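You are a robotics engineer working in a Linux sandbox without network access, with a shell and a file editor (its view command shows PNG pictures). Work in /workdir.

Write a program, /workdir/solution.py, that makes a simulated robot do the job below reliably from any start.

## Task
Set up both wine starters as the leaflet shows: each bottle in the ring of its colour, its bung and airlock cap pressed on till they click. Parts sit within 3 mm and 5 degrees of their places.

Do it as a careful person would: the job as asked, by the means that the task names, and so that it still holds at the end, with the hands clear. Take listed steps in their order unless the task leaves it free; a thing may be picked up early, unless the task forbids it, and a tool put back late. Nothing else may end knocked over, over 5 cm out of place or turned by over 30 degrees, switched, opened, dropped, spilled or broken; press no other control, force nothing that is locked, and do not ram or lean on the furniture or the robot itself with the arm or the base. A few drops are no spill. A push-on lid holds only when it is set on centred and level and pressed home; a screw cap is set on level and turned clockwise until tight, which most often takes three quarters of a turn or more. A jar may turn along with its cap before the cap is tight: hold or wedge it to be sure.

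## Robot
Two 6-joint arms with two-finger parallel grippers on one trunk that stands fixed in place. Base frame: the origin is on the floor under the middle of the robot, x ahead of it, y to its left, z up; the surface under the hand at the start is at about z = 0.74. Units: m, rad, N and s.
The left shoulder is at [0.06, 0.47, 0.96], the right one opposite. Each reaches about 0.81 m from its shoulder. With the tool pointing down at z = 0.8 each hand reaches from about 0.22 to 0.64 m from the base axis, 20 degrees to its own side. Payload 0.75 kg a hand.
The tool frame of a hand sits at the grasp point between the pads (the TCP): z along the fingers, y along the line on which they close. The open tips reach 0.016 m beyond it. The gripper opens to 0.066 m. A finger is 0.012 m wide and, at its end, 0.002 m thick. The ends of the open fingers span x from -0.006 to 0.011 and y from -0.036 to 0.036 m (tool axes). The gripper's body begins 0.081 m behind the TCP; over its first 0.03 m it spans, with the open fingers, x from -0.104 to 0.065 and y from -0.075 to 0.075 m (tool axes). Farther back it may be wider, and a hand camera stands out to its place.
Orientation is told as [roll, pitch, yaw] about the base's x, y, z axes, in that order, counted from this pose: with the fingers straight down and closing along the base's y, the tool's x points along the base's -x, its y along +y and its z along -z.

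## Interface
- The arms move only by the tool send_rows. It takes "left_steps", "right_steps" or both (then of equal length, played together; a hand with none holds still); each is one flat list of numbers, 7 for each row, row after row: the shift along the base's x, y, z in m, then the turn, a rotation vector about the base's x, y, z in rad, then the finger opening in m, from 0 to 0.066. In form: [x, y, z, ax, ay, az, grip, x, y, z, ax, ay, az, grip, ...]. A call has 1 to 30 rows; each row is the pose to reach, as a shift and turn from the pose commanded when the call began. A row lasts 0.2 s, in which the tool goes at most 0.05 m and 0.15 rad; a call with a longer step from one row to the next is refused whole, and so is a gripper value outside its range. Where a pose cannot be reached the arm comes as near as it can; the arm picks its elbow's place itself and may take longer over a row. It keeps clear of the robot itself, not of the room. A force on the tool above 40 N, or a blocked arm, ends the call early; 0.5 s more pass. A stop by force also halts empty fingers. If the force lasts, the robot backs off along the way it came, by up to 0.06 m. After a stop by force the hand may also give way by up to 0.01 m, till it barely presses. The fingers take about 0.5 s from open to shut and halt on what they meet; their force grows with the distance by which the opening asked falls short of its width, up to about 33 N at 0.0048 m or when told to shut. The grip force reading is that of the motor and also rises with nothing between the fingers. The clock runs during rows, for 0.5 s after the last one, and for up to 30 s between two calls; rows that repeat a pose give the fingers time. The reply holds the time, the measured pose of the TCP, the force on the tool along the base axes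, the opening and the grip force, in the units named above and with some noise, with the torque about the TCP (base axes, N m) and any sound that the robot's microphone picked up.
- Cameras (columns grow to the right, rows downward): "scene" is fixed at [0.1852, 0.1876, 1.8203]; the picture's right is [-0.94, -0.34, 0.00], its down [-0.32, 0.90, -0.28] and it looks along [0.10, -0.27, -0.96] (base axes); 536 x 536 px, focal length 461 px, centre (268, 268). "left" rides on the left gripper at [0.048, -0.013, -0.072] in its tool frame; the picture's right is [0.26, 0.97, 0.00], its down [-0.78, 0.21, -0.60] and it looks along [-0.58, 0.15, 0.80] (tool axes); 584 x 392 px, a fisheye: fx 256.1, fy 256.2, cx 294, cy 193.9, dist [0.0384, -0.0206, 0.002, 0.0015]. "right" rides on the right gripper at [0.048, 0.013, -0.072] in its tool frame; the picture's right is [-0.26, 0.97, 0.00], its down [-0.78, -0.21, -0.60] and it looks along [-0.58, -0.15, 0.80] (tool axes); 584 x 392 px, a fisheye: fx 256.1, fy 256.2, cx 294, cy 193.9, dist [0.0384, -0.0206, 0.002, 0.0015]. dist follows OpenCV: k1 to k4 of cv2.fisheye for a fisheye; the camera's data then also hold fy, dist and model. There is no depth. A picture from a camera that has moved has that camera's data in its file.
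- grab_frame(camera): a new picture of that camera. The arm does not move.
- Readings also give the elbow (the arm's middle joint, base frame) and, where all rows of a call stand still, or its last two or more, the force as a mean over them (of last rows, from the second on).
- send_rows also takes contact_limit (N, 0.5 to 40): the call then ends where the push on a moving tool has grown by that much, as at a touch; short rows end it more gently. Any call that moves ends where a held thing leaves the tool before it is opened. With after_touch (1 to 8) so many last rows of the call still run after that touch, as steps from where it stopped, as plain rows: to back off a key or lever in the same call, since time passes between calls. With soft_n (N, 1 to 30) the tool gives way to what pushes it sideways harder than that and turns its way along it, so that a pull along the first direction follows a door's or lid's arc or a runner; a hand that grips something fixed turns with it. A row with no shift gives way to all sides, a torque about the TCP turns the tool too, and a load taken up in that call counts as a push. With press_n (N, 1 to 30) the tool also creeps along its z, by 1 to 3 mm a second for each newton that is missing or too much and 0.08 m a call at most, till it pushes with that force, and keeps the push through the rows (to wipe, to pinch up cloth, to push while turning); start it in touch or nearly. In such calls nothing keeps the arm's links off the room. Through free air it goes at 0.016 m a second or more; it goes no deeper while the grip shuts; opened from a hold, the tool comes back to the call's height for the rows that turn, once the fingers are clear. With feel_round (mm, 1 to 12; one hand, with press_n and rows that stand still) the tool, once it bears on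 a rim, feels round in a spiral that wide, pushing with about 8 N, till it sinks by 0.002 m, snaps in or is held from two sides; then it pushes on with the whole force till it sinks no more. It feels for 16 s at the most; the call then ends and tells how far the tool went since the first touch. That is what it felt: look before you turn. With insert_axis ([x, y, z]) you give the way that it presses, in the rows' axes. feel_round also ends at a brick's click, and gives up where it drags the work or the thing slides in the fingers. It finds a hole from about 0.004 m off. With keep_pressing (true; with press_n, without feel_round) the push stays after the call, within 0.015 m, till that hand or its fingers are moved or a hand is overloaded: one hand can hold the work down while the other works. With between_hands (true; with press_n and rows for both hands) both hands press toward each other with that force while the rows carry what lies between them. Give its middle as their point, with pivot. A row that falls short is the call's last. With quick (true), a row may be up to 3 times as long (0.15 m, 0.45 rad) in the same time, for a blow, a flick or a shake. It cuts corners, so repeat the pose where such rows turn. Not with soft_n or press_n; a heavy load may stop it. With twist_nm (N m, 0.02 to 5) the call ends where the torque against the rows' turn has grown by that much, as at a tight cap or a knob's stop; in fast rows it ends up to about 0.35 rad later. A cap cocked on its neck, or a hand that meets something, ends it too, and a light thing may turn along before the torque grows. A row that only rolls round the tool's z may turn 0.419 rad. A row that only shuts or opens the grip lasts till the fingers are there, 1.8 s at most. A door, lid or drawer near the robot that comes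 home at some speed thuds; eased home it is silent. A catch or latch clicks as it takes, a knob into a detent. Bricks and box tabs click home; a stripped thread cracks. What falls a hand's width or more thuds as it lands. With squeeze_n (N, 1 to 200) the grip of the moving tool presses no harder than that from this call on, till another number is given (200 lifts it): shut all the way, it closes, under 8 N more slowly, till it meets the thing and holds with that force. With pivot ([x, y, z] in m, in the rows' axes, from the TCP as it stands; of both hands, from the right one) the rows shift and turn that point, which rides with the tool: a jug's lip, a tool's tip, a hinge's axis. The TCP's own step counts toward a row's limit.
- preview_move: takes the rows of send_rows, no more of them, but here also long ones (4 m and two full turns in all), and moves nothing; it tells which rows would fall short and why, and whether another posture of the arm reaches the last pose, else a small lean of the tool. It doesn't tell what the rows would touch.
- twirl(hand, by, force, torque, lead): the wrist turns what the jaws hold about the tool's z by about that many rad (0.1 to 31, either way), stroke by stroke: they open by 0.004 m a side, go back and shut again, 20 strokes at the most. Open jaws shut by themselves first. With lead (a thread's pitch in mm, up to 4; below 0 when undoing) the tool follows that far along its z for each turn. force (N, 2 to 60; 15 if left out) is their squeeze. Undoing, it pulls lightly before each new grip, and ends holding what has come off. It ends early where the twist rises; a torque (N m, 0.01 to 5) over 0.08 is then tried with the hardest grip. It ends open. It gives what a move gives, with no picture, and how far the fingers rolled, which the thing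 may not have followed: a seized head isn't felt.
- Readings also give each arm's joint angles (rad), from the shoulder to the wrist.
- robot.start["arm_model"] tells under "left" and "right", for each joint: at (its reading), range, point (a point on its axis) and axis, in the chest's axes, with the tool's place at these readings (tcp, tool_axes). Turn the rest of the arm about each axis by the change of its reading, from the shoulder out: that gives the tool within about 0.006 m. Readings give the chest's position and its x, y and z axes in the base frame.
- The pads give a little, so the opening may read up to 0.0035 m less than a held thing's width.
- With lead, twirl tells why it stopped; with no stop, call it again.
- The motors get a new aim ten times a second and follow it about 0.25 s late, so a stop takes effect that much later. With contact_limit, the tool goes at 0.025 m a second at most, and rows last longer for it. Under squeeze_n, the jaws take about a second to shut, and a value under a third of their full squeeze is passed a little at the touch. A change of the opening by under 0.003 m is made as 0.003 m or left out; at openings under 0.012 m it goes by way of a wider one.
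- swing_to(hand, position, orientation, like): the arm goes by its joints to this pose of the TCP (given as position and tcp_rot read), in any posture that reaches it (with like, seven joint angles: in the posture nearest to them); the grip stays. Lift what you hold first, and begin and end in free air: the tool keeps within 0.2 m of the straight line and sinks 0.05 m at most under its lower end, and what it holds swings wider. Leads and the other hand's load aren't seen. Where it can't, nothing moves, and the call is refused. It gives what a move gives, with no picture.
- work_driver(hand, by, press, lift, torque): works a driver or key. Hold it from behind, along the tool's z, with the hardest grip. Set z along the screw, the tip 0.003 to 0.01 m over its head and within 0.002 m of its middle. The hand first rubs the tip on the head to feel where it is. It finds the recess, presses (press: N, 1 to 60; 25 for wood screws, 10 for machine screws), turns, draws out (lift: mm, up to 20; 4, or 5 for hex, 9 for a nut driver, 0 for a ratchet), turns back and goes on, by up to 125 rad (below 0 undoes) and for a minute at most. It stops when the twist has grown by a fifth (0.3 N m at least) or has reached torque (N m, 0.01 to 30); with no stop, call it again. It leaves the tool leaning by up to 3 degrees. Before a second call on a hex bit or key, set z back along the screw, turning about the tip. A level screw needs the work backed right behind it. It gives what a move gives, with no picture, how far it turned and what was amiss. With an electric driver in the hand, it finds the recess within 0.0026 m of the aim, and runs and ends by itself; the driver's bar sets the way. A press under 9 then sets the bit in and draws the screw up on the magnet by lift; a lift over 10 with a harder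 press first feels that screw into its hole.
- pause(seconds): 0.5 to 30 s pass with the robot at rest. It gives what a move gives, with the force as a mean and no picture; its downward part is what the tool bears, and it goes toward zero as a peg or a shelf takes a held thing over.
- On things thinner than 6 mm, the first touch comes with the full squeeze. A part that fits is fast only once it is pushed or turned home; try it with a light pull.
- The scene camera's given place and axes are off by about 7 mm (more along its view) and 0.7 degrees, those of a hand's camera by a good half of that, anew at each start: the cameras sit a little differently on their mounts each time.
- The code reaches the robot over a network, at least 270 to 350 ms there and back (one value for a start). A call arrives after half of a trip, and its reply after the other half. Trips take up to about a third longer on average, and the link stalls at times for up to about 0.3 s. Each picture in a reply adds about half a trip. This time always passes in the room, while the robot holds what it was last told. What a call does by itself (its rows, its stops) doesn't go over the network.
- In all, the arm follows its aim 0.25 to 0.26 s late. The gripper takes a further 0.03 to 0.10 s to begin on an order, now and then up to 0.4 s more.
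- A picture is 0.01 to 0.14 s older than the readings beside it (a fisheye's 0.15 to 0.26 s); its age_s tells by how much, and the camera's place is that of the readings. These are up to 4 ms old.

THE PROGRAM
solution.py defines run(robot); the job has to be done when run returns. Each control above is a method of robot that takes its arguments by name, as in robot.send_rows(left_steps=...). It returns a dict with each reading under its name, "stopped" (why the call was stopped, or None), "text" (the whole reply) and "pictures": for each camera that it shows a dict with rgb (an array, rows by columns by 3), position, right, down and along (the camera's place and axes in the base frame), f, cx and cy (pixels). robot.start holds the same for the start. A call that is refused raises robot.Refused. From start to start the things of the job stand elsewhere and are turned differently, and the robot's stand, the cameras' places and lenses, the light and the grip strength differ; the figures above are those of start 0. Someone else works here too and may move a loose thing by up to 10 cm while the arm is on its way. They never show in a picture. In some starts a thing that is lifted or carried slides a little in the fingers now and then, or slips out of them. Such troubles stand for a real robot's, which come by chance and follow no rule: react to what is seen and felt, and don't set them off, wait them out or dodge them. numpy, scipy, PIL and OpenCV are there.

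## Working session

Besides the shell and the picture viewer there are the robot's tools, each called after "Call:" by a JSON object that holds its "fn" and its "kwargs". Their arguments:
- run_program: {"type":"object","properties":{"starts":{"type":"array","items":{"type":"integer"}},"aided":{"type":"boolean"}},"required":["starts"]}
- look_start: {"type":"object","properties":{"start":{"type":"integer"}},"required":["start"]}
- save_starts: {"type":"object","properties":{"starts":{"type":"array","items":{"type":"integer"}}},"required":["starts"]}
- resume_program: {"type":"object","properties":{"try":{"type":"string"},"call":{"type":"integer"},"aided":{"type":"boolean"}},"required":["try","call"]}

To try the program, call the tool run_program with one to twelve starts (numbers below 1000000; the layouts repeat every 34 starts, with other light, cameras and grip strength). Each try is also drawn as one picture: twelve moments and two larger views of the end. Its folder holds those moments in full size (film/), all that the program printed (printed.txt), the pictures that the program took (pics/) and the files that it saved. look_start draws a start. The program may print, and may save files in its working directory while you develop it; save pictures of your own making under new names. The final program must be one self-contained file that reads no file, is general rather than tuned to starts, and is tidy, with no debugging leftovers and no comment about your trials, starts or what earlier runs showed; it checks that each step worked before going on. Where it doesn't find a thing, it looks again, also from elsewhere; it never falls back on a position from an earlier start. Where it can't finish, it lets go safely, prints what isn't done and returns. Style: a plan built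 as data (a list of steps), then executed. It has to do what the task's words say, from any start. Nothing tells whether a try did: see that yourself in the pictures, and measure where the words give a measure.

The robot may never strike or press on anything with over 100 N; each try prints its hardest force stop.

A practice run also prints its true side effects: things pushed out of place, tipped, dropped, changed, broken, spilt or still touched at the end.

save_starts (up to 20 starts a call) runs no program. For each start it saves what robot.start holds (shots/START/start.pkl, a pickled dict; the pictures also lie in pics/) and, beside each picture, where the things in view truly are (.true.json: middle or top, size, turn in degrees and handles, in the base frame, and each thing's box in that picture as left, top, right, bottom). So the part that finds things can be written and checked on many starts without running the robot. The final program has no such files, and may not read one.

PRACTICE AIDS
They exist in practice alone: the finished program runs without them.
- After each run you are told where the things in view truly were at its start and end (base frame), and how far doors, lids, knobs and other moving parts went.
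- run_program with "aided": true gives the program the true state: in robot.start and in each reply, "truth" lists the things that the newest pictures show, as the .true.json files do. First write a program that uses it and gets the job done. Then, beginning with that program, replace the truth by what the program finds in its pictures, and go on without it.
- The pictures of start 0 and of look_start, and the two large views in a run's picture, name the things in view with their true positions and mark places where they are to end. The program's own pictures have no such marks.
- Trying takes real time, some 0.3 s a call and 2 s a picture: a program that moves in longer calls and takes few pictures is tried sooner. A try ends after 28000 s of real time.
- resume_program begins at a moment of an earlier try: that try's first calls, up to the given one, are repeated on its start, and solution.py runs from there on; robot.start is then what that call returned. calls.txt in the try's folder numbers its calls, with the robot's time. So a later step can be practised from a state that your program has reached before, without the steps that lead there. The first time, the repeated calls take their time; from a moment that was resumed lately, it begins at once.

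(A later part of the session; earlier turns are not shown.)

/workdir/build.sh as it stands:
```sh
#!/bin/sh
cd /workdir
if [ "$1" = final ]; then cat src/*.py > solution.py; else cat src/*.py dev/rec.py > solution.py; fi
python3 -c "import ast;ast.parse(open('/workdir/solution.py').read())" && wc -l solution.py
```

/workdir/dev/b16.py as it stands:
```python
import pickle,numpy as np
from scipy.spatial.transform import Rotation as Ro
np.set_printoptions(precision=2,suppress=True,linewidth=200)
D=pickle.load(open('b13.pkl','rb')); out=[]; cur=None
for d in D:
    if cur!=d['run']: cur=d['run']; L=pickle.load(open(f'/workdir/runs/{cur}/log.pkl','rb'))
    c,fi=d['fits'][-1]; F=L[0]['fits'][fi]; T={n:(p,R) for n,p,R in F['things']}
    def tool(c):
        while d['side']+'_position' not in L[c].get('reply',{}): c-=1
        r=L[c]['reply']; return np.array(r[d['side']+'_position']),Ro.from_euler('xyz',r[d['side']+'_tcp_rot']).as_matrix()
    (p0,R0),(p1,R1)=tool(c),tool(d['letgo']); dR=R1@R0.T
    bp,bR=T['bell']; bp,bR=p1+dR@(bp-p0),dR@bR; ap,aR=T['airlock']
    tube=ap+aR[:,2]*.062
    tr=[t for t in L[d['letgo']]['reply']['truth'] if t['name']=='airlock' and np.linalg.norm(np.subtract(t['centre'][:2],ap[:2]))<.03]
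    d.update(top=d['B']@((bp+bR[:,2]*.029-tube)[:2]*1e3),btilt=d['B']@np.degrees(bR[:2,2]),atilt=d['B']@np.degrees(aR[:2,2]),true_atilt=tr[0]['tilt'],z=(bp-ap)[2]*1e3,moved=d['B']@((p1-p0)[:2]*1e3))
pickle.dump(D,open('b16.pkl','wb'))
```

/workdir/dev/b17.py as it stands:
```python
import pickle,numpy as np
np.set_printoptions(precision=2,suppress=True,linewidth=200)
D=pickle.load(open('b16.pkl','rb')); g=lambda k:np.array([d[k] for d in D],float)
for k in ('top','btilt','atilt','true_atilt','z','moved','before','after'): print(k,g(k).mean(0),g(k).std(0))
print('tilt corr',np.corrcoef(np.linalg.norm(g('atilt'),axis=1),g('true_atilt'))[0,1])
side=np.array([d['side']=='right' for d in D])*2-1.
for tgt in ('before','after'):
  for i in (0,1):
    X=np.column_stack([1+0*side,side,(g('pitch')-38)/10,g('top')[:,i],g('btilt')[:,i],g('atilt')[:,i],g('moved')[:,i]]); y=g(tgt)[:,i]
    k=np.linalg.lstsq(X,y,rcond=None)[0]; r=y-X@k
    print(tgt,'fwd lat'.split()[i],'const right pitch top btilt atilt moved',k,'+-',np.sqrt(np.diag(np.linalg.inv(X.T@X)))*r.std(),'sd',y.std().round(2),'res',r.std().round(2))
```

Call:
{"fn": "run_program", "kwargs": {"starts": [124,125,126,127,128,129,130,131,132,133,134,135], "aided": true}}

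```text
start 124: the program ran to its end; ended at 1139 s after 635 calls; force stops 0; side effects: none; picture: runs/048_start124/film.png
truly, at the start (base frame, m): bottle board middle [0.386, -0.017, 0.756], turned 142.0 degrees; plum starter bottle middle [0.454, 0.43, 0.819], turned 74.0 degrees; airlock middle [0.251, -0.197, 0.779], turned 67.0 degrees; airlock bell middle [0.403, -0.319, 0.755], turned 89.0 degrees; apple starter bottle middle [0.5, 0.176, 0.819], turned 18.0 degrees; airlock middle [0.387, -0.268, 0.779], turned 170.0 degrees; airlock bell middle [0.571, -0.188, 0.755], turned 8.0 degrees; bored bung middle [0.253, 0.326, 0.754], turned 161.0 degrees; airlock cap middle [0.63, -0.214, 0.746], turned 39.0 degrees; bored bung middle [0.276, 0.199, 0.754], turned -129.0 degrees; airlock cap middle [0.389, -0.196, 0.746], turned -146.0 degrees; drilled block middle [0.485, -0.275, 0.754], turned -90.0 degrees; starters leaflet middle [0.699, 0.105, 0.873], turned -83.0 degrees
truly, at the end (base frame, m): bottle board middle [0.386, -0.018, 0.756], turned 143.0 degrees; plum starter bottle middle [0.44, -0.064, 0.833], turned -6.0 degrees; airlock middle [0.329, 0.022, 0.94], turned 8.0 degrees; airlock bell middle [0.439, -0.065, 0.951], turned -171.0 degrees; apple starter bottle middle [0.329, 0.022, 0.833], turned -13.0 degrees; airlock middle [0.44, -0.064, 0.94], turned 99.0 degrees; airlock bell middle [0.329, 0.022, 0.951], turned 68.0 degrees; bored bung middle [0.329, 0.022, 0.911], turned -130.0 degrees; airlock cap middle [0.441, -0.065, 0.977], turned 89.0 degrees; bored bung middle [0.44, -0.064, 0.911], turned -9.0 degrees; airlock cap middle [0.329, 0.022, 0.976], turned 104.0 degrees
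Both wine starters are set up.

start 125: the program ran to its end; ended at 1379 s after 724 calls; force stops 0; side effects: none; picture: runs/048_start125/film.png
truly, at the start (base frame, m): bottle board middle [0.552, 0.095, 0.756], turned 5.0 degrees; plum starter bottle middle [0.522, 0.252, 0.819], turned -19.0 degrees; airlock middle [0.474, -0.173, 0.779], turned -86.0 degrees; airlock bell middle [0.484, -0.388, 0.755], turned -20.0 degrees; apple starter bottle middle [0.34, 0.042, 0.819], turned 127.0 degrees; airlock middle [0.591, -0.143, 0.779], turned -41.0 degrees; airlock bell middle [0.71, -0.333, 0.755], turned 127.0 degrees; bored bung middle [0.429, 0.289, 0.754], turned 103.0 degrees; airlock cap middle [0.37, -0.232, 0.746], turned 93.0 degrees; bored bung middle [0.463, -0.019, 0.754], turned 7.0 degrees; airlock cap middle [0.42, -0.307, 0.746], turned 179.0 degrees; drilled block middle [0.535, -0.275, 0.754], turned -90.0 degrees
truly, at the end (base frame, m): bottle board middle [0.552, 0.094, 0.756], turned 5.0 degrees; plum starter bottle middle [0.482, 0.091, 0.833], turned -38.0 degrees; airlock middle [0.482, 0.091, 0.94], turned -5.0 degrees; apple starter bottle middle [0.622, 0.103, 0.833], turned -172.0 degrees; airlock middle [0.622, 0.103, 0.94], turned 77.0 degrees; airlock bell middle [0.622, 0.103, 0.951], turned -33.0 degrees; bored bung middle [0.622, 0.103, 0.91], turned -7.0 degrees; airlock cap middle [0.622, 0.103, 0.976], turned 142.0 degrees; bored bung middle [0.482, 0.091, 0.91], turned -23.0 degrees; airlock cap middle [0.482, 0.091, 0.976], turned -32.0 degrees
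Both wine starters are set up.

start 126: the program ran to its end; ended at 1164 s after 618 calls; force stops 0; side effects: none; picture: runs/048_start126/film.png
truly, at the start (base frame, m): bottle board middle [0.444, 0.017, 0.756], turned -92.0 degrees; plum starter bottle middle [0.411, 0.42, 0.819], turned -127.0 degrees; airlock middle [0.565, -0.121, 0.779], turned 96.0 degrees; airlock bell middle [0.378, -0.392, 0.755], turned -121.0 degrees; apple starter bottle middle [0.487, 0.215, 0.819], turned -155.0 degrees; airlock middle [0.395, -0.191, 0.779], turned 112.0 degrees; airlock bell middle [0.313, -0.063, 0.755], turned 135.0 degrees; bored bung middle [0.348, 0.258, 0.754], turned 0.0 degrees; airlock cap middle [0.272, -0.142, 0.746], turned -175.0 degrees; bored bung middle [0.311, 0.068, 0.754], turned 100.0 degrees; airlock cap middle [0.318, -0.295, 0.746], turned -114.0 degrees; drilled block middle [0.485, -0.275, 0.754], turned -90.0 degrees
truly, at the end (base frame, m): bottle board middle [0.444, 0.017, 0.756], turned -92.0 degrees; plum starter bottle middle [0.451, 0.087, 0.833], turned -157.0 degrees; airlock middle [0.451, 0.087, 0.94], turned 66.0 degrees; airlock bell middle [0.445, -0.056, 0.951], turned 159.0 degrees; apple starter bottle middle [0.445, -0.054, 0.833], turned 157.0 degrees; airlock middle [0.445, -0.054, 0.94], turned 12.0 degrees; airlock bell middle [0.451, 0.086, 0.951], turned -175.0 degrees; bored bung middle [0.451, 0.087, 0.911], turned -128.0 degrees; airlock cap middle [0.451, 0.087, 0.976], turned -122.0 degrees; bored bung middle [0.445, -0.054, 0.911], turned 150.0 degrees; airlock cap middle [0.446, -0.055, 0.977], turned 156.0 degrees
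Both wine starters are set up.

start 127: the program ran to its end; ended at 1242 s after 657 calls; force stops 0; side effects: none; picture: runs/048_start127/film.png
truly, at the start (base frame, m): bottle board middle [0.417, 0.188, 0.756], turned -168.0 degrees; plum starter bottle middle [0.281, 0.509, 0.819], turned -58.0 degrees; airlock middle [0.51, -0.106, 0.779], turned -159.0 degrees; airlock bell middle [0.442, -0.049, 0.755], turned -107.0 degrees; apple starter bottle middle [0.278, 0.016, 0.819], turned 168.0 degrees; airlock middle [0.426, -0.189, 0.779], turned 116.0 degrees; airlock bell middle [0.5, -0.216, 0.755], turned 126.0 degrees; bored bung middle [0.314, 0.337, 0.754], turned -126.0 degrees; airlock cap middle [0.348, -0.071, 0.746], turned -95.0 degrees; bored bung middle [0.214, 0.4, 0.754], turned 170.0 degrees; airlock cap middle [0.592, -0.092, 0.746], turned -87.0 degrees; starters leaflet middle [0.581, 0.407, 0.873], turned -42.0 degrees; drilled block middle [0.608, 0.007, 0.754], turned -45.0 degrees
truly, at the end (base frame, m): bottle board middle [0.417, 0.188, 0.756], turned -168.0 degrees; plum starter bottle middle [0.486, 0.198, 0.833], turned 33.0 degrees; airlock middle [0.486, 0.197, 0.94], turned -148.0 degrees; airlock bell middle [0.486, 0.196, 0.951], turned -110.0 degrees; apple starter bottle middle [0.351, 0.169, 0.833], turned 178.0 degrees; airlock middle [0.351, 0.169, 0.94], turned 36.0 degrees; airlock bell middle [0.35, 0.169, 0.951], turned 96.0 degrees; bored bung middle [0.351, 0.169, 0.911], turned -86.0 degrees; airlock cap middle [0.486, 0.197, 0.976], turned -97.0 degrees; bored bung middle [0.486, 0.198, 0.911], turned -109.0 degrees; airlock cap middle [0.352, 0.168, 0.977], turned -38.0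 degrees; starters leaflet middle [0.581, 0.407, 0.873], turned -42.0 degrees
Both wine starters are set up.

start 128: the program ran to its end; ended at 1786 s after 896 calls; force stops 0; side effects: none; picture: runs/048_start128/film.png
truly, at the start (base frame, m): bottle board middle [0.425, -0.055, 0.756], turned -91.0 degrees; plum starter bottle middle [0.534, 0.203, 0.819], turned 158.0 degrees; airlock middle [0.371, -0.371, 0.779], turned -146.0 degrees; airlock bell middle [0.341, 0.113, 0.755], turned -10.0 degrees; apple starter bottle middle [0.439, 0.196, 0.819], turned -179.0 degrees; airlock middle [0.589, -0.028, 0.779], turned -40.0 degrees; airlock bell middle [0.257, -0.238, 0.755], turned -28.0 degrees; bored bung middle [0.239, 0.091, 0.754], turned 140.0 degrees; airlock cap middle [0.537, -0.143, 0.746], turned -78.0 degrees; bored bung middle [0.236, 0.326, 0.754], turned -91.0 degrees; airlock cap middle [0.593, -0.328, 0.746], turned 131.0 degrees; drilled block middle [0.485, -0.275, 0.754], turned -90.0 degrees
truly, at the end (base frame, m): bottle board middle [0.426, -0.055, 0.756], turned -91.0 degrees; plum starter bottle middle [0.432, 0.014, 0.833], turned 138.0 degrees; airlock middle [0.432, 0.014, 0.94], turned 16.0 degrees; airlock bell middle [0.431, 0.014, 0.951], turned 81.0 degrees; apple starter bottle middle [0.429, -0.126, 0.833], turned 60.0 degrees; airlock middle [0.428, -0.126, 0.94], turned -44.0 degrees; airlock bell middle [0.427, -0.126, 0.951], turned -131.0 degrees; bored bung middle [0.429, -0.126, 0.91], turned 38.0 degrees; airlock cap middle [0.432, 0.014, 0.976], turned -128.0 degrees; bored bung middle [0.432, 0.014, 0.911], turned 10.0 degrees; airlock cap middle [0.428, -0.126, 0.976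], turned -158.0 degrees
Trouble with the airlock at the purple ring: the right arm was stopped in row 10 (right hand): the held thing left the tool; the commanded pose is now the measured one
Trouble with the airlock at the yellow ring: no airlock is in sight and in reach
Trouble with the airlock at the yellow ring: no airlock is in sight and in reach
Trouble with the bell at the purple ring: the bell is not where it was
Both wine starters are set up.

start 129: the program ran to its end; ended at 1166 s after 626 calls; force stops 0; side effects: none; picture: runs/048_start129/film.png
truly, at the start (base frame, m): bottle board middle [0.456, -0.017, 0.756], turned -167.0 degrees; plum starter bottle middle [0.423, 0.276, 0.819], turned 104.0 degrees; airlock middle [0.396, -0.144, 0.779], turned 7.0 degrees; airlock bell middle [0.263, 0.092, 0.755], turned -44.0 degrees; apple starter bottle middle [0.258, 0.268, 0.819], turned -11.0 degrees; airlock middle [0.415, -0.409, 0.779], turned -33.0 degrees; airlock bell middle [0.297, -0.268, 0.755], turned 47.0 degrees; bored bung middle [0.615, 0.307, 0.754], turned -110.0 degrees; airlock cap middle [0.259, -0.387, 0.746], turned 146.0 degrees; bored bung middle [0.48, 0.156, 0.754], turned -131.0 degrees; airlock cap middle [0.388, -0.26, 0.746], turned -32.0 degrees; drilled block middle [0.485, -0.325, 0.754], turned -90.0 degrees
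truly, at the end (base frame, m): bottle board middle [0.457, -0.018, 0.756], turned -167.0 degrees; plum starter bottle middle [0.527, -0.007, 0.833], turned 124.0 degrees; airlock middle [0.527, -0.007, 0.94], turned -95.0 degrees; airlock bell middle [0.528, -0.006, 0.951], turned 74.0 degrees; apple starter bottle middle [0.389, -0.037, 0.833], turned 25.0 degrees; airlock middle [0.39, -0.037, 0.94], turned -62.0 degrees; airlock bell middle [0.39, -0.037, 0.951], turned -53.0 degrees; bored bung middle [0.527, -0.007, 0.91], turned -89.0 degrees; airlock cap middle [0.39, -0.037, 0.976], turned -75.0 degrees; bored bung middle [0.389, -0.037, 0.91], turned -111.0 degrees; airlock cap middle [0.527, -0.007, 0.976], turned 69.0 degrees; drilled block middle [0.485, -0.325, 0.754], turned -90.0 degrees
Both wine starters are set up.

start 130: the program ran to its end; ended at 1131 s after 639 calls; force stops 0; side effects: none; picture: runs/048_start130/film.png
truly, at the start (base frame, m): bottle board middle [0.364, 0.011, 0.756], turned 109.0 degrees; plum starter bottle middle [0.478, 0.347, 0.819], turned 55.0 degrees; airlock middle [0.53, -0.064, 0.779], turned -142.0 degrees; airlock bell middle [0.393, -0.366, 0.755], turned -57.0 degrees; apple starter bottle middle [0.578, 0.199, 0.819], turned -58.0 degrees; airlock middle [0.395, -0.198, 0.779], turned -94.0 degrees; airlock bell middle [0.326, -0.212, 0.755], turned 56.0 degrees; bored bung middle [0.443, 0.237, 0.754], turned 90.0 degrees; airlock cap middle [0.497, -0.41, 0.746], turned -33.0 degrees; bored bung middle [0.544, 0.106, 0.754], turned 173.0 degrees; airlock cap middle [0.238, -0.255, 0.746], turned -21.0 degrees; drilled block middle [0.485, -0.275, 0.754], turned -90.0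 degrees
truly, at the end (base frame, m): bottle board middle [0.365, 0.011, 0.756], turned 109.0 degrees; plum starter bottle middle [0.385, -0.057, 0.833], turned 26.0 degrees; airlock middle [0.338, 0.075, 0.94], turned -151.0 degrees; airlock bell middle [0.384, -0.06, 0.951], turned -138.0 degrees; apple starter bottle middle [0.338, 0.074, 0.833], turned -88.0 degrees; airlock middle [0.385, -0.058, 0.94], turned 176.0 degrees; airlock bell middle [0.339, 0.075, 0.951], turned -54.0 degrees; bored bung middle [0.338, 0.074, 0.91], turned -70.0 degrees; airlock cap middle [0.385, -0.058, 0.976], turned -93.0 degrees; bored bung middle [0.385, -0.057, 0.911], turned 123.0 degrees; airlock cap middle [0.338, 0.075, 0.976], turned -102.0 degrees
Both wine starters are set up.

start 131: the program ran to its end; ended at 1339 s after 721 calls; force stops 0; side effects: none; picture: runs/048_start131/film.png
truly, at the start (base frame, m): bottle board middle [0.357, -0.074, 0.756], turned -91.0 degrees; plum starter bottle middle [0.49, -0.002, 0.819], turned -12.0 degrees; airlock middle [0.556, -0.322, 0.779], turned 13.0 degrees; airlock bell middle [0.251, -0.285, 0.755], turned 107.0 degrees; apple starter bottle middle [0.407, 0.27, 0.819], turned -142.0 degrees; airlock middle [0.328, -0.325, 0.779], turned -179.0 degrees; airlock bell middle [0.524, -0.091, 0.755], turned -152.0 degrees; bored bung middle [0.22, 0.044, 0.754], turned -172.0 degrees; airlock cap middle [0.492, -0.195, 0.746], turned 68.0 degrees; bored bung middle [0.295, 0.145, 0.754], turned -151.0 degrees; airlock cap middle [0.333, -0.471, 0.746], turned -176.0 degrees; drilled block middle [0.435, -0.325, 0.754], turned -90.0 degrees; starters leaflet middle [0.705, -0.171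, 0.873], turned -87.0 degrees
truly, at the end (base frame, m): bottle board middle [0.358, -0.074, 0.756], turned -91.0 degrees; plum starter bottle middle [0.362, -0.004, 0.833], turned -20.0 degrees; airlock middle [0.363, -0.004, 0.94], turned 81.0 degrees; airlock bell middle [0.36, -0.145, 0.951], turned 27.0 degrees; apple starter bottle middle [0.359, -0.145, 0.833], turned 69.0 degrees; airlock middle [0.36, -0.145, 0.94], turned 99.0 degrees; airlock bell middle [0.362, -0.003, 0.951], turned -163.0 degrees; bored bung middle [0.359, -0.145, 0.91], turned -100.0 degrees; airlock cap middle [0.363, -0.005, 0.976], turned 18.0 degrees; bored bung middle [0.362, -0.005, 0.911], turned -28.0 degrees; airlock cap middle [0.36, -0.145, 0.976], turned -35.0 degrees; drilled block middle [0.435, -0.325, 0.754], turned -90.0 degrees
Trouble with the bung at the purple ring: the bung has not clicked
Both wine starters are set up.

start 132: the program ran to its end; ended at 1176 s after 633 calls; force stops 0; side effects: none; picture: runs/048_start132/film.png
truly, at the start (base frame, m): bottle board middle [0.315, -0.075, 0.756], turned 1.0 degrees; plum starter bottle middle [0.366, 0.333, 0.819], turned 17.0 degrees; airlock middle [0.277, -0.181, 0.779], turned 84.0 degrees; airlock bell middle [0.298, -0.346, 0.755], turned 92.0 degrees; apple starter bottle middle [0.231, 0.214, 0.819], turned 12.0 degrees; airlock middle [0.365, -0.251, 0.779], turned 148.0 degrees; airlock bell middle [0.503, -0.131, 0.755], turned -37.0 degrees; bored bung middle [0.323, 0.032, 0.754], turned 22.0 degrees; airlock cap middle [0.225, -0.26, 0.746], turned -120.0 degrees; bored bung middle [0.366, 0.169, 0.754], turned -103.0 degrees; airlock cap middle [0.356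, -0.399, 0.746], turned 178.0 degrees; drilled block middle [0.435, -0.275, 0.754], turned -90.0 degrees; starters leaflet middle [0.683, 0.031, 0.873], turned -86.0 degrees
truly, at the end (base frame, m): bottle board middle [0.315, -0.075, 0.756], turned 1.0 degrees; plum starter bottle middle [0.246, -0.073, 0.833], turned -33.0 degrees; airlock middle [0.386, -0.071, 0.94], turned -25.0 degrees; airlock bell middle [0.246, -0.073, 0.951], turned 32.0 degrees; apple starter bottle middle [0.386, -0.071, 0.833], turned 63.0 degrees; airlock middle [0.246, -0.073, 0.94], turned 47.0 degrees; airlock bell middle [0.386, -0.071, 0.951], turned -98.0 degrees; bored bung middle [0.246, -0.073, 0.91], turned 53.0 degrees; airlock cap middle [0.386, -0.071, 0.976], turned 150.0 degrees; bored bung middle [0.386, -0.071, 0.911], turned 118.0 degrees; airlock cap middle [0.246, -0.073, 0.976], turned 118.0 degrees; drilled block middle [0.435, -0.275, 0.754], turned -90.0 degrees
Both wine starters are set up.

start 133: the program ran to its end; ended at 1301 s after 705 calls; force stops 0; side effects: none; picture: runs/048_start133/film.png
truly, at the start (base frame, m): bottle board middle [0.384, -0.026, 0.756], turned -88.0 degrees; plum starter bottle middle [0.524, 0.154, 0.819], turned 54.0 degrees; airlock middle [0.304, -0.312, 0.779], turned 152.0 degrees; airlock bell middle [0.236, 0.176, 0.755], turned 127.0 degrees; apple starter bottle middle [0.219, 0.382, 0.819], turned -114.0 degrees; airlock middle [0.281, -0.097, 0.779], turned -113.0 degrees; airlock bell middle [0.53, -0.057, 0.755], turned 31.0 degrees; bored bung middle [0.446, 0.247, 0.754], turned 96.0 degrees; airlock cap middle [0.499, -0.407, 0.746], turned 4.0 degrees; bored bung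 middle [0.34, 0.152, 0.754], turned -78.0 degrees; airlock cap middle [0.327, -0.389, 0.746], turned -78.0 degrees; drilled block middle [0.435, -0.275, 0.754], turned -90.0 degrees
truly, at the end (base frame, m): bottle board middle [0.385, -0.027, 0.756], turned -88.0 degrees; plum starter bottle middle [0.388, 0.043, 0.833], turned 29.0 degrees; airlock middle [0.391, -0.097, 0.94], turned -86.0 degrees; airlock bell middle [0.388, 0.042, 0.952], turned -114.0 degrees; apple starter bottle middle [0.391, -0.097, 0.833], turned 96.0 degrees; airlock middle [0.388, 0.042, 0.94], turned -93.0 degrees; airlock bell middle [0.39, -0.097, 0.951], turned 41.0 degrees; bored bung middle [0.388, 0.043, 0.911], turned -46.0 degrees; airlock cap middle [0.391, -0.097, 0.976], turned -77.0 degrees; bored bung middle [0.391, -0.097, 0.91], turned -26.0 degrees; airlock cap middle [0.388, 0.042, 0.976], turned -128.0 degrees; drilled block middle [0.435, -0.275, 0.754], turned -90.0 degrees
Trouble with the bell at the yellow ring: the bell is not where it was
Both wine starters are set up.

start 134: the program ran to its end; ended at 1199 s after 654 calls; force stops 0; side effects: none; picture: runs/048_start134/film.png
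truly, at the start (base frame, m): bottle board middle [0.425, -0.105, 0.756], turned -90.0 degrees; plum starter bottle middle [0.587, 0.18, 0.819], turned -128.0 degrees; airlock middle [0.535, -0.01, 0.779], turned 63.0 degrees; airlock bell middle [0.56, -0.439, 0.755], turned 125.0 degrees; apple starter bottle middle [0.455, 0.171, 0.819], turned -72.0 degrees; airlock middle [0.607, -0.122, 0.779], turned 94.0 degrees; airlock bell middle [0.241, -0.195, 0.755], turned 18.0 degrees; bored bung middle [0.503, 0.072, 0.754], turned -70.0 degrees; airlock cap middle [0.308, -0.055, 0.746], turned 62.0 degrees; bored bung middle [0.307, 0.252, 0.754], turned -6.0 degrees; airlock cap middle [0.602, -0.256, 0.746], turned -67.0 degrees; drilled block middle [0.485, -0.375, 0.754], turned -90.0 degrees
truly, at the end (base frame, m): bottle board middle [0.426, -0.105, 0.756], turned -90.0 degrees; plum starter bottle middle [0.43, -0.034, 0.833], turned -149.0 degrees; airlock middle [0.43, -0.035, 0.94], turned 101.0 degrees; airlock bell middle [0.431, -0.174, 0.951], turned 65.0 degrees; apple starter bottle middle [0.43, -0.175, 0.833], turned -173.0 degrees; airlock middle [0.43, -0.175, 0.94], turned 104.0 degrees; airlock bell middle [0.431, -0.034, 0.952], turned -72.0 degrees; bored bung middle [0.43, -0.175, 0.91], turned -29.0 degrees; airlock cap middle [0.43, -0.036, 0.977], turned 152.0 degrees; bored bung middle [0.43, -0.034, 0.911], turned 97.0 degrees; airlock cap middle [0.43, -0.175, 0.976], turned -88.0 degrees; drilled block middle [0.485, -0.375, 0.754], turned -90.0 degrees
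Both wine starters are set up.

start 135: the program ran to its end; ended at 1173 s after 634 calls; force stops 0; side effects: none; picture: runs/048_start135/film.png
truly, at the start (base frame, m): bottle board middle [0.447, -0.037, 0.756], turned -86.0 degrees; plum starter bottle middle [0.312, 0.329, 0.819], turned 117.0 degrees; airlock middle [0.563, -0.055, 0.779], turned -78.0 degrees; airlock bell middle [0.239, -0.07, 0.755], turned -151.0 degrees; apple starter bottle middle [0.31, 0.096, 0.819], turned -10.0 degrees; airlock middle [0.389, -0.248, 0.779], turned -129.0 degrees; airlock bell middle [0.573, -0.326, 0.755], turned 65.0 degrees; bored bung middle [0.501, 0.299, 0.754], turned 88.0 degrees; airlock cap middle [0.293, -0.134, 0.746], turned -69.0 degrees; bored bung middle [0.23, 0.144, 0.754], turned -112.0 degrees; airlock cap middle [0.346, -0.334, 0.746], turned 13.0 degrees; drilled block middle [0.485, -0.325, 0.754], turned -90.0 degrees; starters leaflet middle [0.713, -0.091, 0.873], turned -92.0 degrees
truly, at the end (base frame, m): bottle board middle [0.447, -0.037, 0.756], turned -86.0 degrees; plum starter bottle middle [0.447, 0.032, 0.833], turned 147.0 degrees; airlock middle [0.455, -0.106, 0.94], turned -127.0 degrees; airlock bell middle [0.447, 0.033, 0.951], turned -75.0 degrees; apple starter bottle middle [0.455, -0.106, 0.833], turned -36.0 degrees; airlock middle [0.447, 0.032, 0.94], turned 148.0 degrees; airlock bell middle [0.456, -0.106, 0.951], turned 5.0 degrees; bored bung middle [0.447, 0.032, 0.91], turned 165.0 degrees; airlock cap middle [0.447, 0.032, 0.976], turned -29.0 degrees; bored bung middle [0.455, -0.106, 0.91], turned 13.0 degrees; airlock cap middle [0.455, -0.106, 0.976], turned -77.0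 degrees; drilled block middle [0.485, -0.325, 0.754], turned -90.0 degrees
Both wine starters are set up.
```

```bash
cd /workdir/dev && cp -r ../src ../src_bak11; python3 b9.py 048 | tail -22; python3 b11.py 048 | head -12; cp b16.pkl b16_old.pkl; python3 b13.py 048 | head -1; python3 b16.py; python3 b17.py | head -9
```

```text
pre 1.0 post 2.2 vs bottle 3.2 moved 2.8 tilt 0 048_start130plum
pre 1.0 post 2.0 vs bottle 2.0 moved 1.0 tilt 1 048_start126appl
pre 1.0 post 1.4 vs bottle 1.4 moved 1.0 tilt 1 048_start124plum
pre 1.4 post 1.4 vs bottle 1.0 moved 0.0 tilt 1 048_start134plum
pre 1.0 post 1.4 vs bottle 1.4 moved 1.0 tilt 0 048_start134appl
pre 1.4 post 1.4 vs bottle 1.4 moved 0.0 tilt 0 048_start129plum
pre 2.2 post 1.4 vs bottle 1.0 moved 1.0 tilt 0 048_start131plum
pre 1.4 post 1.0 vs bottle 1.0 moved 1.0 tilt 0 048_start125plum
pre 1.4 post 1.0 vs bottle 1.0 moved 1.0 tilt 0 048_start126plum
pre 1.0 post 1.0 vs bottle 2.0 moved 1.4 tilt 0 048_start127plum
pre 1.4 post 1.0 vs bottle 1.0 moved 1.0 tilt 1 048_start127appl
pre 0.0 post 1.0 vs bottle 1.0 moved 1.0 tilt 1 048_start128plum
pre 1.0 post 1.0 vs bottle 2.0 moved 0.0 tilt 0 048_start128appl
pre 1.0 post 1.0 vs bottle 1.4 moved 1.4 tilt 0 048_start130appl
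pre 1.0 post 1.0 vs bottle 1.0 moved 0.0 tilt 0 048_start133appl
pre 1.0 post 1.0 vs bottle 1.0 moved 0.0 tilt 0 048_start135plum
24 [[1.  0.  1.  0. ]
 [1.  1.  1.  1. ]
 [1.4 1.4 1.4 1. ]
 [1.4 1.4 2.  1.4]]
[{'name': 'airlock bell', 'centre': [0.239, -0.07, 0.755], 'size': [0.022, 0.022, 0.03], 'yaw': -151.0, 'tilt': 0, 'foot_top_z': [0.74, 0.77]}]
048_start131 right 35 before [-0.5   0.87] 36.0 tilts (0, 1) after [1.24 1.86] believed (array([-1.1,  0.4, 60.8]), 0.7) ('29.0', '0.7')
right pitch | before fwd lat | drop fwd lat | before x y | drop x y | z tilt atilt
  all 23 [ 0.7  36.65 -0.3  -0.06  0.23  0.01 -0.09 -0.22  0.22  0.17 36.48  0.96  0.74  0.94] 
       sd [0.46 4.66 0.55 0.58 0.71 0.43 0.58 0.59 0.51 0.64 1.02 0.62 0.74 0.57]
  right 16 [ 1.   36.25 -0.37 -0.13  0.32 -0.05 -0.13 -0.37  0.25  0.19 36.44  0.88  0.69  0.99] 
       sd [0.   4.84 0.51 0.58 0.72 0.42 0.6  0.48 0.43 0.73 1.06 0.6  0.77 0.57]
  left 7 [ 0.   37.57 -0.16  0.11  0.02  0.14  0.    0.14  0.14  0.14 36.57  1.14  0.86  0.83] 
       sd [0.   4.07 0.61 0.55 0.61 0.42 0.53 0.64 0.64 0.35 0.9  0.64 0.64 0.55]
  p<40 20 [ 0.75 35.   -0.32 -0.13  0.31 -0.02 -0.1  -0.2   0.25  0.15 36.5   0.9   0.75  0.94] 
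       sd [0.43 0.   0.5  0.57 0.71 0.44 0.54 0.6  0.54 0.65 1.02 0.62 0.77 0.55]
  p>=40 3 [ 0.33 47.67 -0.23  0.45 -0.26  0.21  0.   -0.33  0.    0.33 36.33  1.33  0.67  0.94] 
       sd [0.47 5.19 0.8  0.33 0.37 0.29 0.82 0.47 0.   0.47 0.94 0.47 0.47 0.67]
23 err mean [0.04 0.43 0.02 0.25 0.07 0.14 0.01 0.22] sd [0.74 0.55 0.63 0.59 0.49 0.68 0.48 0.64] ez [0.19 0.4  0.4  0.23] [0.51 0.51 0.48 0.38]
top [-0.43  0.26] [0.36 0.46]
btilt [0.25 0.05] [0.21 0.18]
atilt [ 0.16 -0.26] [0.68 0.57]
true_atilt 0.7391304347826086 0.73528410979512
z 61.250060913172504 0.9561978309870461
moved [-0.19  0.37] [0.62 0.99]
before [-0.3  -0.06] [0.55 0.58]
after [-0.07 -0.05] [0.71 0.84]
tilt corr 0.812021056177012
```

```bash
cd /workdir && cat tr.sh; grep -nE "TROUBLE|stock|PICK|RELAY|move cost|!!|survey|accept" runs/048_start128/trace.txt | cut -c1-330 | sed -n 1,70p
```

```text
#!/bin/sh
# digest of a run's traces
for f in /workdir/runs/$1*/trace.txt; do echo "== $f"; grep "TROUBLE\|DROPPED\|RELAY\|STAND\|stand_up\|WAY True\|accept\|REFUSED\|hold False\|!!\|end;${2:+\|$2}" $f | grep -v "'snap'}" | cut -c1-${W:-170}; done
1:[0 0s] survey
4:[54 100s] stock purple ring[429,17,753] yellow ring[428,-123,754] plum bottle[532,206,740] apple bottle[438,199,740] bung[234,327,740] bung[238,93,740] airlock[372,-371,738] airlock[590,-26,738] bell[340,115,740] bell[257,-236,740] cap[594,-326,739] cap[537,-141,740]
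6:[54 100s]   move cost 0.0 seats
7:[54 100s] PICK plum bottle left cost 0.0 pitch 18 [532.4 206.  740.1]
61:[115 215s]   accept
63:[116 222s]   move cost 2.2 seats
64:[116 222s] PICK apple bottle left cost 0.3 pitch 44 [438.3 199.3 740.4]
113:[172 329s]   accept
115:[173 336s]   move cost 1.1 seats
116:[173 336s] PICK bung left cost 0.7 pitch 27 [234.  327.2 739.8]
161:[223 431s]    !! {'heard': 'snap'}
166:[229 439s]   accept
168:[230 446s]   move cost 0.4 seats
169:[230 446s] PICK bung right cost 0.3 pitch 35 [237.6  92.6 739.6]
219:[286 553s]    !! {'heard': 'snap'}
224:[292 561s]   accept
226:[293 567s]   move cost 1.9 seats
227:[293 567s] PICK airlock right cost 1.6 pitch 35 [589.6 -26.  738.4]
241:[313 602s]    !! {'stopped': 'stopped in row 10 (right hand): the held thing left the tool; the commanded pose is now the measured one', 'stopped in row 10 (right hand)': 'the held thing left the tool; the commanded pose is now the measured one'}
242:[314 603s] TROUBLE in seat : the right arm was stopped in row 10 (right hand): the held thing left the tool; the commanded pose is now the measured one
243:[314 603s] survey
249:[366 700s] stock purple ring[429,18,754] plum bottle[430,16,753] bung[431,16,895] yellow ring[429,-123,754] apple bottle[428,-121,754] bung[429,-124,896] airlock[371,-371,737] airlock[605,-87,757]z0.00 bell[257,-236,740] bell[340,115,739] cap[594,-326,740] cap[537,-141,740]
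251:[366 700s]   move cost 0.8 seats
252:[366 700s] PICK airlock right cost 0.4 pitch 35 [ 371.4 -370.7  737.2]
300:[420 820s]   accept
302:[421 826s] TROUBLE in choose : no airlock is in sight and in reach
303:[421 826s] survey
306:[469 928s] stock purple ring[429,17,754] plum bottle[429,17,754] bung[431,16,896] airlock[431,16,901] yellow ring[429,-123,754] apple bottle[428,-122,753] bung[429,-123,895] airlock[606,-87,757]z0.01 bell[257,-236,740] bell[340,115,740] cap[537,-141,740] cap[594,-326,739]
308:[469 928s] TROUBLE in choose : no airlock is in sight and in reach
309:[469 928s] survey
312:[510 1021s] stock purple ring[429,18,753] plum bottle[430,17,753] bung[431,16,895] airlock[431,16,900] yellow ring[429,-123,752] apple bottle[428,-122,754] bung[429,-124,896] airlock[605,-87,758]z0.00 bell[340,115,741] bell[256,-236,739] cap[594,-325,739] cap[537,-141,740]
314:[510 1021s]   move cost 15.0 RELAY to [232.4 -47.6 758. ] z0.0
315:[510 1021s] PICK airlock right cost 11.2 pitch 90 [605.1 -86.9 758. ]
335:[538 1102s]   move cost 3.2 seats
336:[538 1102s] PICK airlock left cost 0.8 pitch 65 [233.6 -45.  759.8]
391:[601 1216s]   accept
393:[602 1224s]   move cost 0.5 seats
394:[602 1224s] PICK bell left cost 0.5 pitch 35 [340.  115.3 740.5]
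401:[614 1246s] TROUBLE in find_again : the bell is not where it was
402:[614 1246s] survey
405:[663 1341s] stock purple ring[430,18,754] plum bottle[430,16,754] bung[431,16,896] airlock[431,16,901] yellow ring[429,-124,753] apple bottle[427,-124,753] bung[429,-124,895] airlock[429,-124,900] bell[418,174,740] bell[257,-236,740] cap[594,-326,739] cap[537,-141,739]
409:[667 1354s]   move cost 0.5 seats
410:[667 1354s] PICK bell left cost 0.4 pitch 35 [418.1 173.6 740.4]
462:[726 1463s]   accept
464:[726 1463s]   move cost 0.4 seats
465:[726 1463s] PICK bell right cost 0.4 pitch 35 [ 256.7 -236.3  739.7]
512:[781 1569s]   accept
514:[781 1569s]   move cost 3.3 seats
515:[781 1569s] PICK cap right cost 3.2 pitch 35 [ 536.7 -141.2  739.5]
562:[833 1664s]    !! {'heard': 'snap'}
567:[839 1672s]   accept
569:[840 1678s]   move cost 1.4 seats
570:[840 1678s] PICK cap right cost 1.4 pitch 35 [ 593.9 -325.8  739.3]
614:[888 1767s]    !! {'heard': 'snap'}
619:[894 1775s]   accept
```

View /workdir/runs/048_start128/film.png

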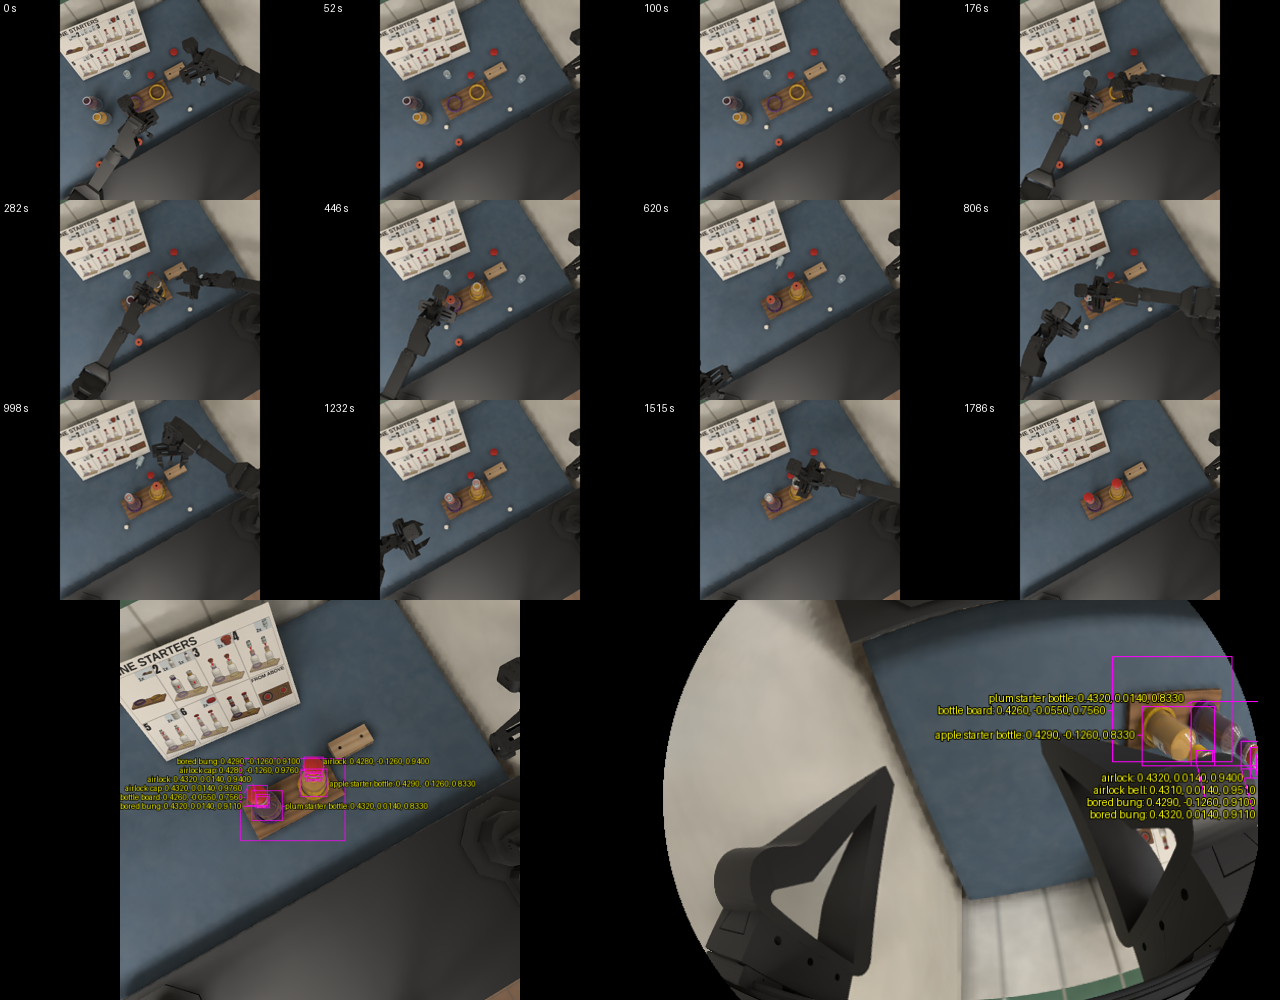

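```bash
cd /workdir && n=$(grep -n "has not clicked" runs/048_start131/trace.txt | head -1 | cut -d: -f1); sed -n "$((n-50)),$((n+48))p" runs/048_start131/trace.txt | cut -c1-170
```

```text
[176 334s]   found [297.1 147.8 740.8] tilt0.5
[179 338s]     fit 24 bung:1.8
[179 338s]   found [296.3 147.6 740.2] tilt0.4
[180 340s]       step miss [-0.5  0.2 -0. ]
[183 345s]     fit 25 bung:1.5
[183 345s]   hold True pad-on-part h23.2 r0.2 tilt0.8 gap36.4 true [ 0.9 -2.5  0.5] tilt 1
[186 350s]     fit 26 bung:1.8
[186 350s]   hold True pad-on-part h22.8 r0.5 tilt1.7 gap36.4 true [-0.2 -2.8  0.3] tilt 1
[186 350s]   seat
[189 365s]   watch
[192 371s]     fit 27 bung:1.6
[192 371s]   hold True pad-on-part h23.3 r0.1 tilt0.5 gap36.4 true [ 0.9 -4.8  0.6] tilt 1
[192 371s]   enter
[192 371s]   before  [  0.9  -0.9 188.8] ang0.1
[195 373s]     fit 28 bung:1.6/1.8 plum bottle:2.5/2.2
[195 373s]   measure [ -0.3  -3.6 190.5] ang0.5 pad-on-part h23.4 r0.2 tilt0.5 gap36.4 seat tilt0.0 offset [2.3 0.8 2.4]
[195 373s]      bung TRUE [  0.  -4. 127.] err [-0.2  0.2 -0.2]
[196 376s]   before  [ -0.8  -0.6 172.3] ang0.1
[199 377s]     fit 29 bung:1.6/1.9 plum bottle:2.5/2.3
[199 377s]   measure [ -0.7  -0.3 171.8] ang0.2 pad-on-part h23.3 r0.1 tilt0.2 gap36.4 seat tilt0.0 offset [2.1 1.3 2.1]
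[199 377s]      bung TRUE [ -1.   0. 108.] err [ 0.4 -0.2  0.1]
[200 380s]       step [ -0.9   0.6 163.8] ang0.2 load 0 fz 3 gap 37.1
[201 381s]       step [  0.2  -0.3 162.3] ang0.3 load 0 fz -1 gap 37.4
[201 381s]   before  [  0.2  -0.3 162.3] ang0.3
[204 382s]     fit 30 bung:1.5/1.7 plum bottle:2.4/2.3
[204 382s]   measure [  0.2  -0.5 162.6] ang0.9 pad-on-part h23.3 r0.1 tilt0.9 gap37.4 seat tilt0.0 offset [3.1 1.1 2.6]
[204 382s]      bung TRUE [ 0.  0. 99.] err [ 0.4 -0.6 -0.2]
[205 386s]       step [  0.8  -0.4 158.5] ang1.0 load 0 fz 4 gap 37.4
[206 388s]       step [  1.2   0.4 155.6] ang1.1 load 0 fz 3 gap 37.4
[207 390s]       step [  0.1  -0.3 153.5] ang1.0 load 0 fz 4 gap 37.4
[207 390s]   finish
[208 392s]   press
[209 394s]       step [  0.2  -1.1 153. ] ang0.8 load 0 fz 6 gap 36.7
[210 397s]       step [ -0.4  -0.5 149. ] ang1.2 load -3 fz 5 gap 36.7
[211 399s]       step [ -0.1  -0.8 148.1] ang1.1 load -3 fz 9 gap 36.7
[212 401s]       step [  0.4  -1.2 147. ] ang0.8 load -6 fz 12 gap 36.7
[213 403s]       step [  0.5  -1.5 146.6] ang0.7 load -6 fz 12 gap 36.7
[214 406s]       step [  0.6  -1.5 146. ] ang0.7 load -9 fz 18 gap 36.7
[215 408s]       step [  0.3  -1.3 145.5] ang0.6 load -12 fz 22 gap 36.7
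[216 410s]       step [  0.3  -1.2 143. ] ang0.6 load -15 fz 25 gap 36.7
[217 412s]       step [  0.1  -1.  143.1] ang0.4 load -15 fz 19 gap 36.7
[218 415s]       step [  0.   -1.1 142.9] ang0.5 load -18 fz 23 gap 36.7
[219 417s]       step [  0.1  -1.  143. ] ang0.4 load -21 fz 23 gap 36.7
[220 419s]       step [ -0.   -0.9 142.9] ang0.5 load -24 fz 31 gap 36.7
[221 422s]       step [ -0.1  -0.9 142.8] ang0.5 load -27 fz 33 gap 36.7
[223 423s]     fit 31 bung:1.4
[223 423s]   hold True pad-on-part h22.9 r0.6 tilt1.0 gap36.7 true [ 1.  -5.4  1. ] tilt 1
[223 423s]   let_go
[229 431s]     fit 32 bung:1.8/1.8 plum bottle:2.0/2.2
[229 431s]   home? bung [-0.2  0.3  1.6] tilt0.8
[229 431s] TROUBLE in conclude : the bung has not clicked
[229 431s] survey
[229 431s]   withdraw
[231 442s]   tour
[281 533s] stock purple ring[363,-1,753] plum bottle[361,0,752] yellow ring[361,-140,754] apple bottle[360,-141,753] bung[220,46,740] airlock[332,-323,739] airlock[560,-3
[281 533s]   home? bung [-0.2 -0.   2.3] tilt0.5
[281 533s]   reseat
[281 533s] PICK bung left cost 0.1 pitch 35 [361.5  -0.2 896.5]
[285 551s]     fit 33 bung:1.8
[285 551s]   found [359.3   3.9 898.7] tilt0.6
[288 555s]     fit 34 bung:1.8
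[288 555s]   found [359.7   3.2 898. ] tilt1.0
[291 559s]     fit 35 bung:1.7
[291 559s]   found [360.2   2.6 897.3] tilt1.2
[292 561s]       step miss [ 0.2 -0.3 -0.8]
[295 565s]     fit 36 bung:1.4
[295 565s]   hold True pad-on-part h27.4 r0.3 tilt1.0 gap37.4 true [ 0.7 -5.6  0.5] tilt 1
[295 565s]   watch
[296 570s]   before  [ -0.1   1.8 144.9] ang0.9
[299 572s]     fit 37 bung:1.5/1.9 plum bottle:2.1/2.4
[299 572s]   measure [ -0.2   0.7 143.5] ang1.5 pad-on-part h27.5 r0.4 tilt1.6 gap37.4 seat tilt0.2 offset [2.4 0.5 1.9]
[299 572s]      bung TRUE [ 1.  0. 79.] err [-0.9  0.2  0.8]
[299 572s]   finish
[300 574s]   press
[301 577s]       step [  1.3  -0.2 143.8] ang1.0 load 0 fz 4 gap 36.7
[302 579s]       step [  1.5  -0.8 143.8] ang0.8 load -3 fz 7 gap 36.7
[303 581s]       step [  0.4  -0.2 143.5] ang0.9 load -6 fz 8 gap 36.7
[304 583s]       step [ -0.2   0.1 143.3] ang0.8 load -9 fz 12 gap 36.7
[305 586s]       step [ -0.2  -0.  143.1] ang0.7 load -12 fz 16 gap 36.7
[306 588s]    !! {'heard': 'snap'}
[306 588s]       step [ -0.   -0.1 141.9] ang0.8 load -15 fz 20 gap 36.7
[306 588s]   let_go
[312 596s]     fit 38 bung:1.7/1.9 plum bottle:2.0/2.3
[312 596s]   home? bung [0.1 0.1 0.5] tilt1.6
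[312 596s]   accept
[313 602s]   choose
[313 602s]   move cost 1.8 seats
[313 602s] PICK bung left cost 1.1 pitch 44 [219.7  46.2 739.9]
[317 610s]     fit 39 bung:1.8
[317 610s]   found [222.8  49.9 742.1] tilt0.7
[320 614s]     fit 40 bung:1.8
[320 614s]   found [222.2  48.7 741.3] tilt0.6
[323 619s]     fit 41 bung:1.7
[323 619s]   found [221.5  48.1 740.7] tilt0.3
[324 621s]       step miss [ 0.3 -0.6  0. ]
[327 625s]     fit 42 bung:1.4
[327 625s]   hold True pad-on-part h25.9 r0.5 tilt0.6 gap36.0 true [-1.1 -2.7  0.5] tilt 0
[330 630s]     fit 43 bung:1.8
[330 630s]   hold True pad-on-part h25.6 r0.3 tilt0.7 gap36.0 true [-0.7 -3.4 -0.2] tilt 0
```

```bash
cd /workdir && ./build.sh final && grep -nE "open\(|pickle|truth|import " solution.py; python3 -m pyflakes solution.py 2>&1 | head
```

```text
2042 solution.py
7:import itertools
8:from collections import Counter
9:from dataclasses import dataclass, field, replace
11:import cv2
12:import numpy as np
13:from scipy import ndimage
14:from scipy.optimize import least_squares
15:from scipy.spatial.distance import cdist
16:from scipy.spatial.transform import Rotation
python3.13: No module named pyflakes
```

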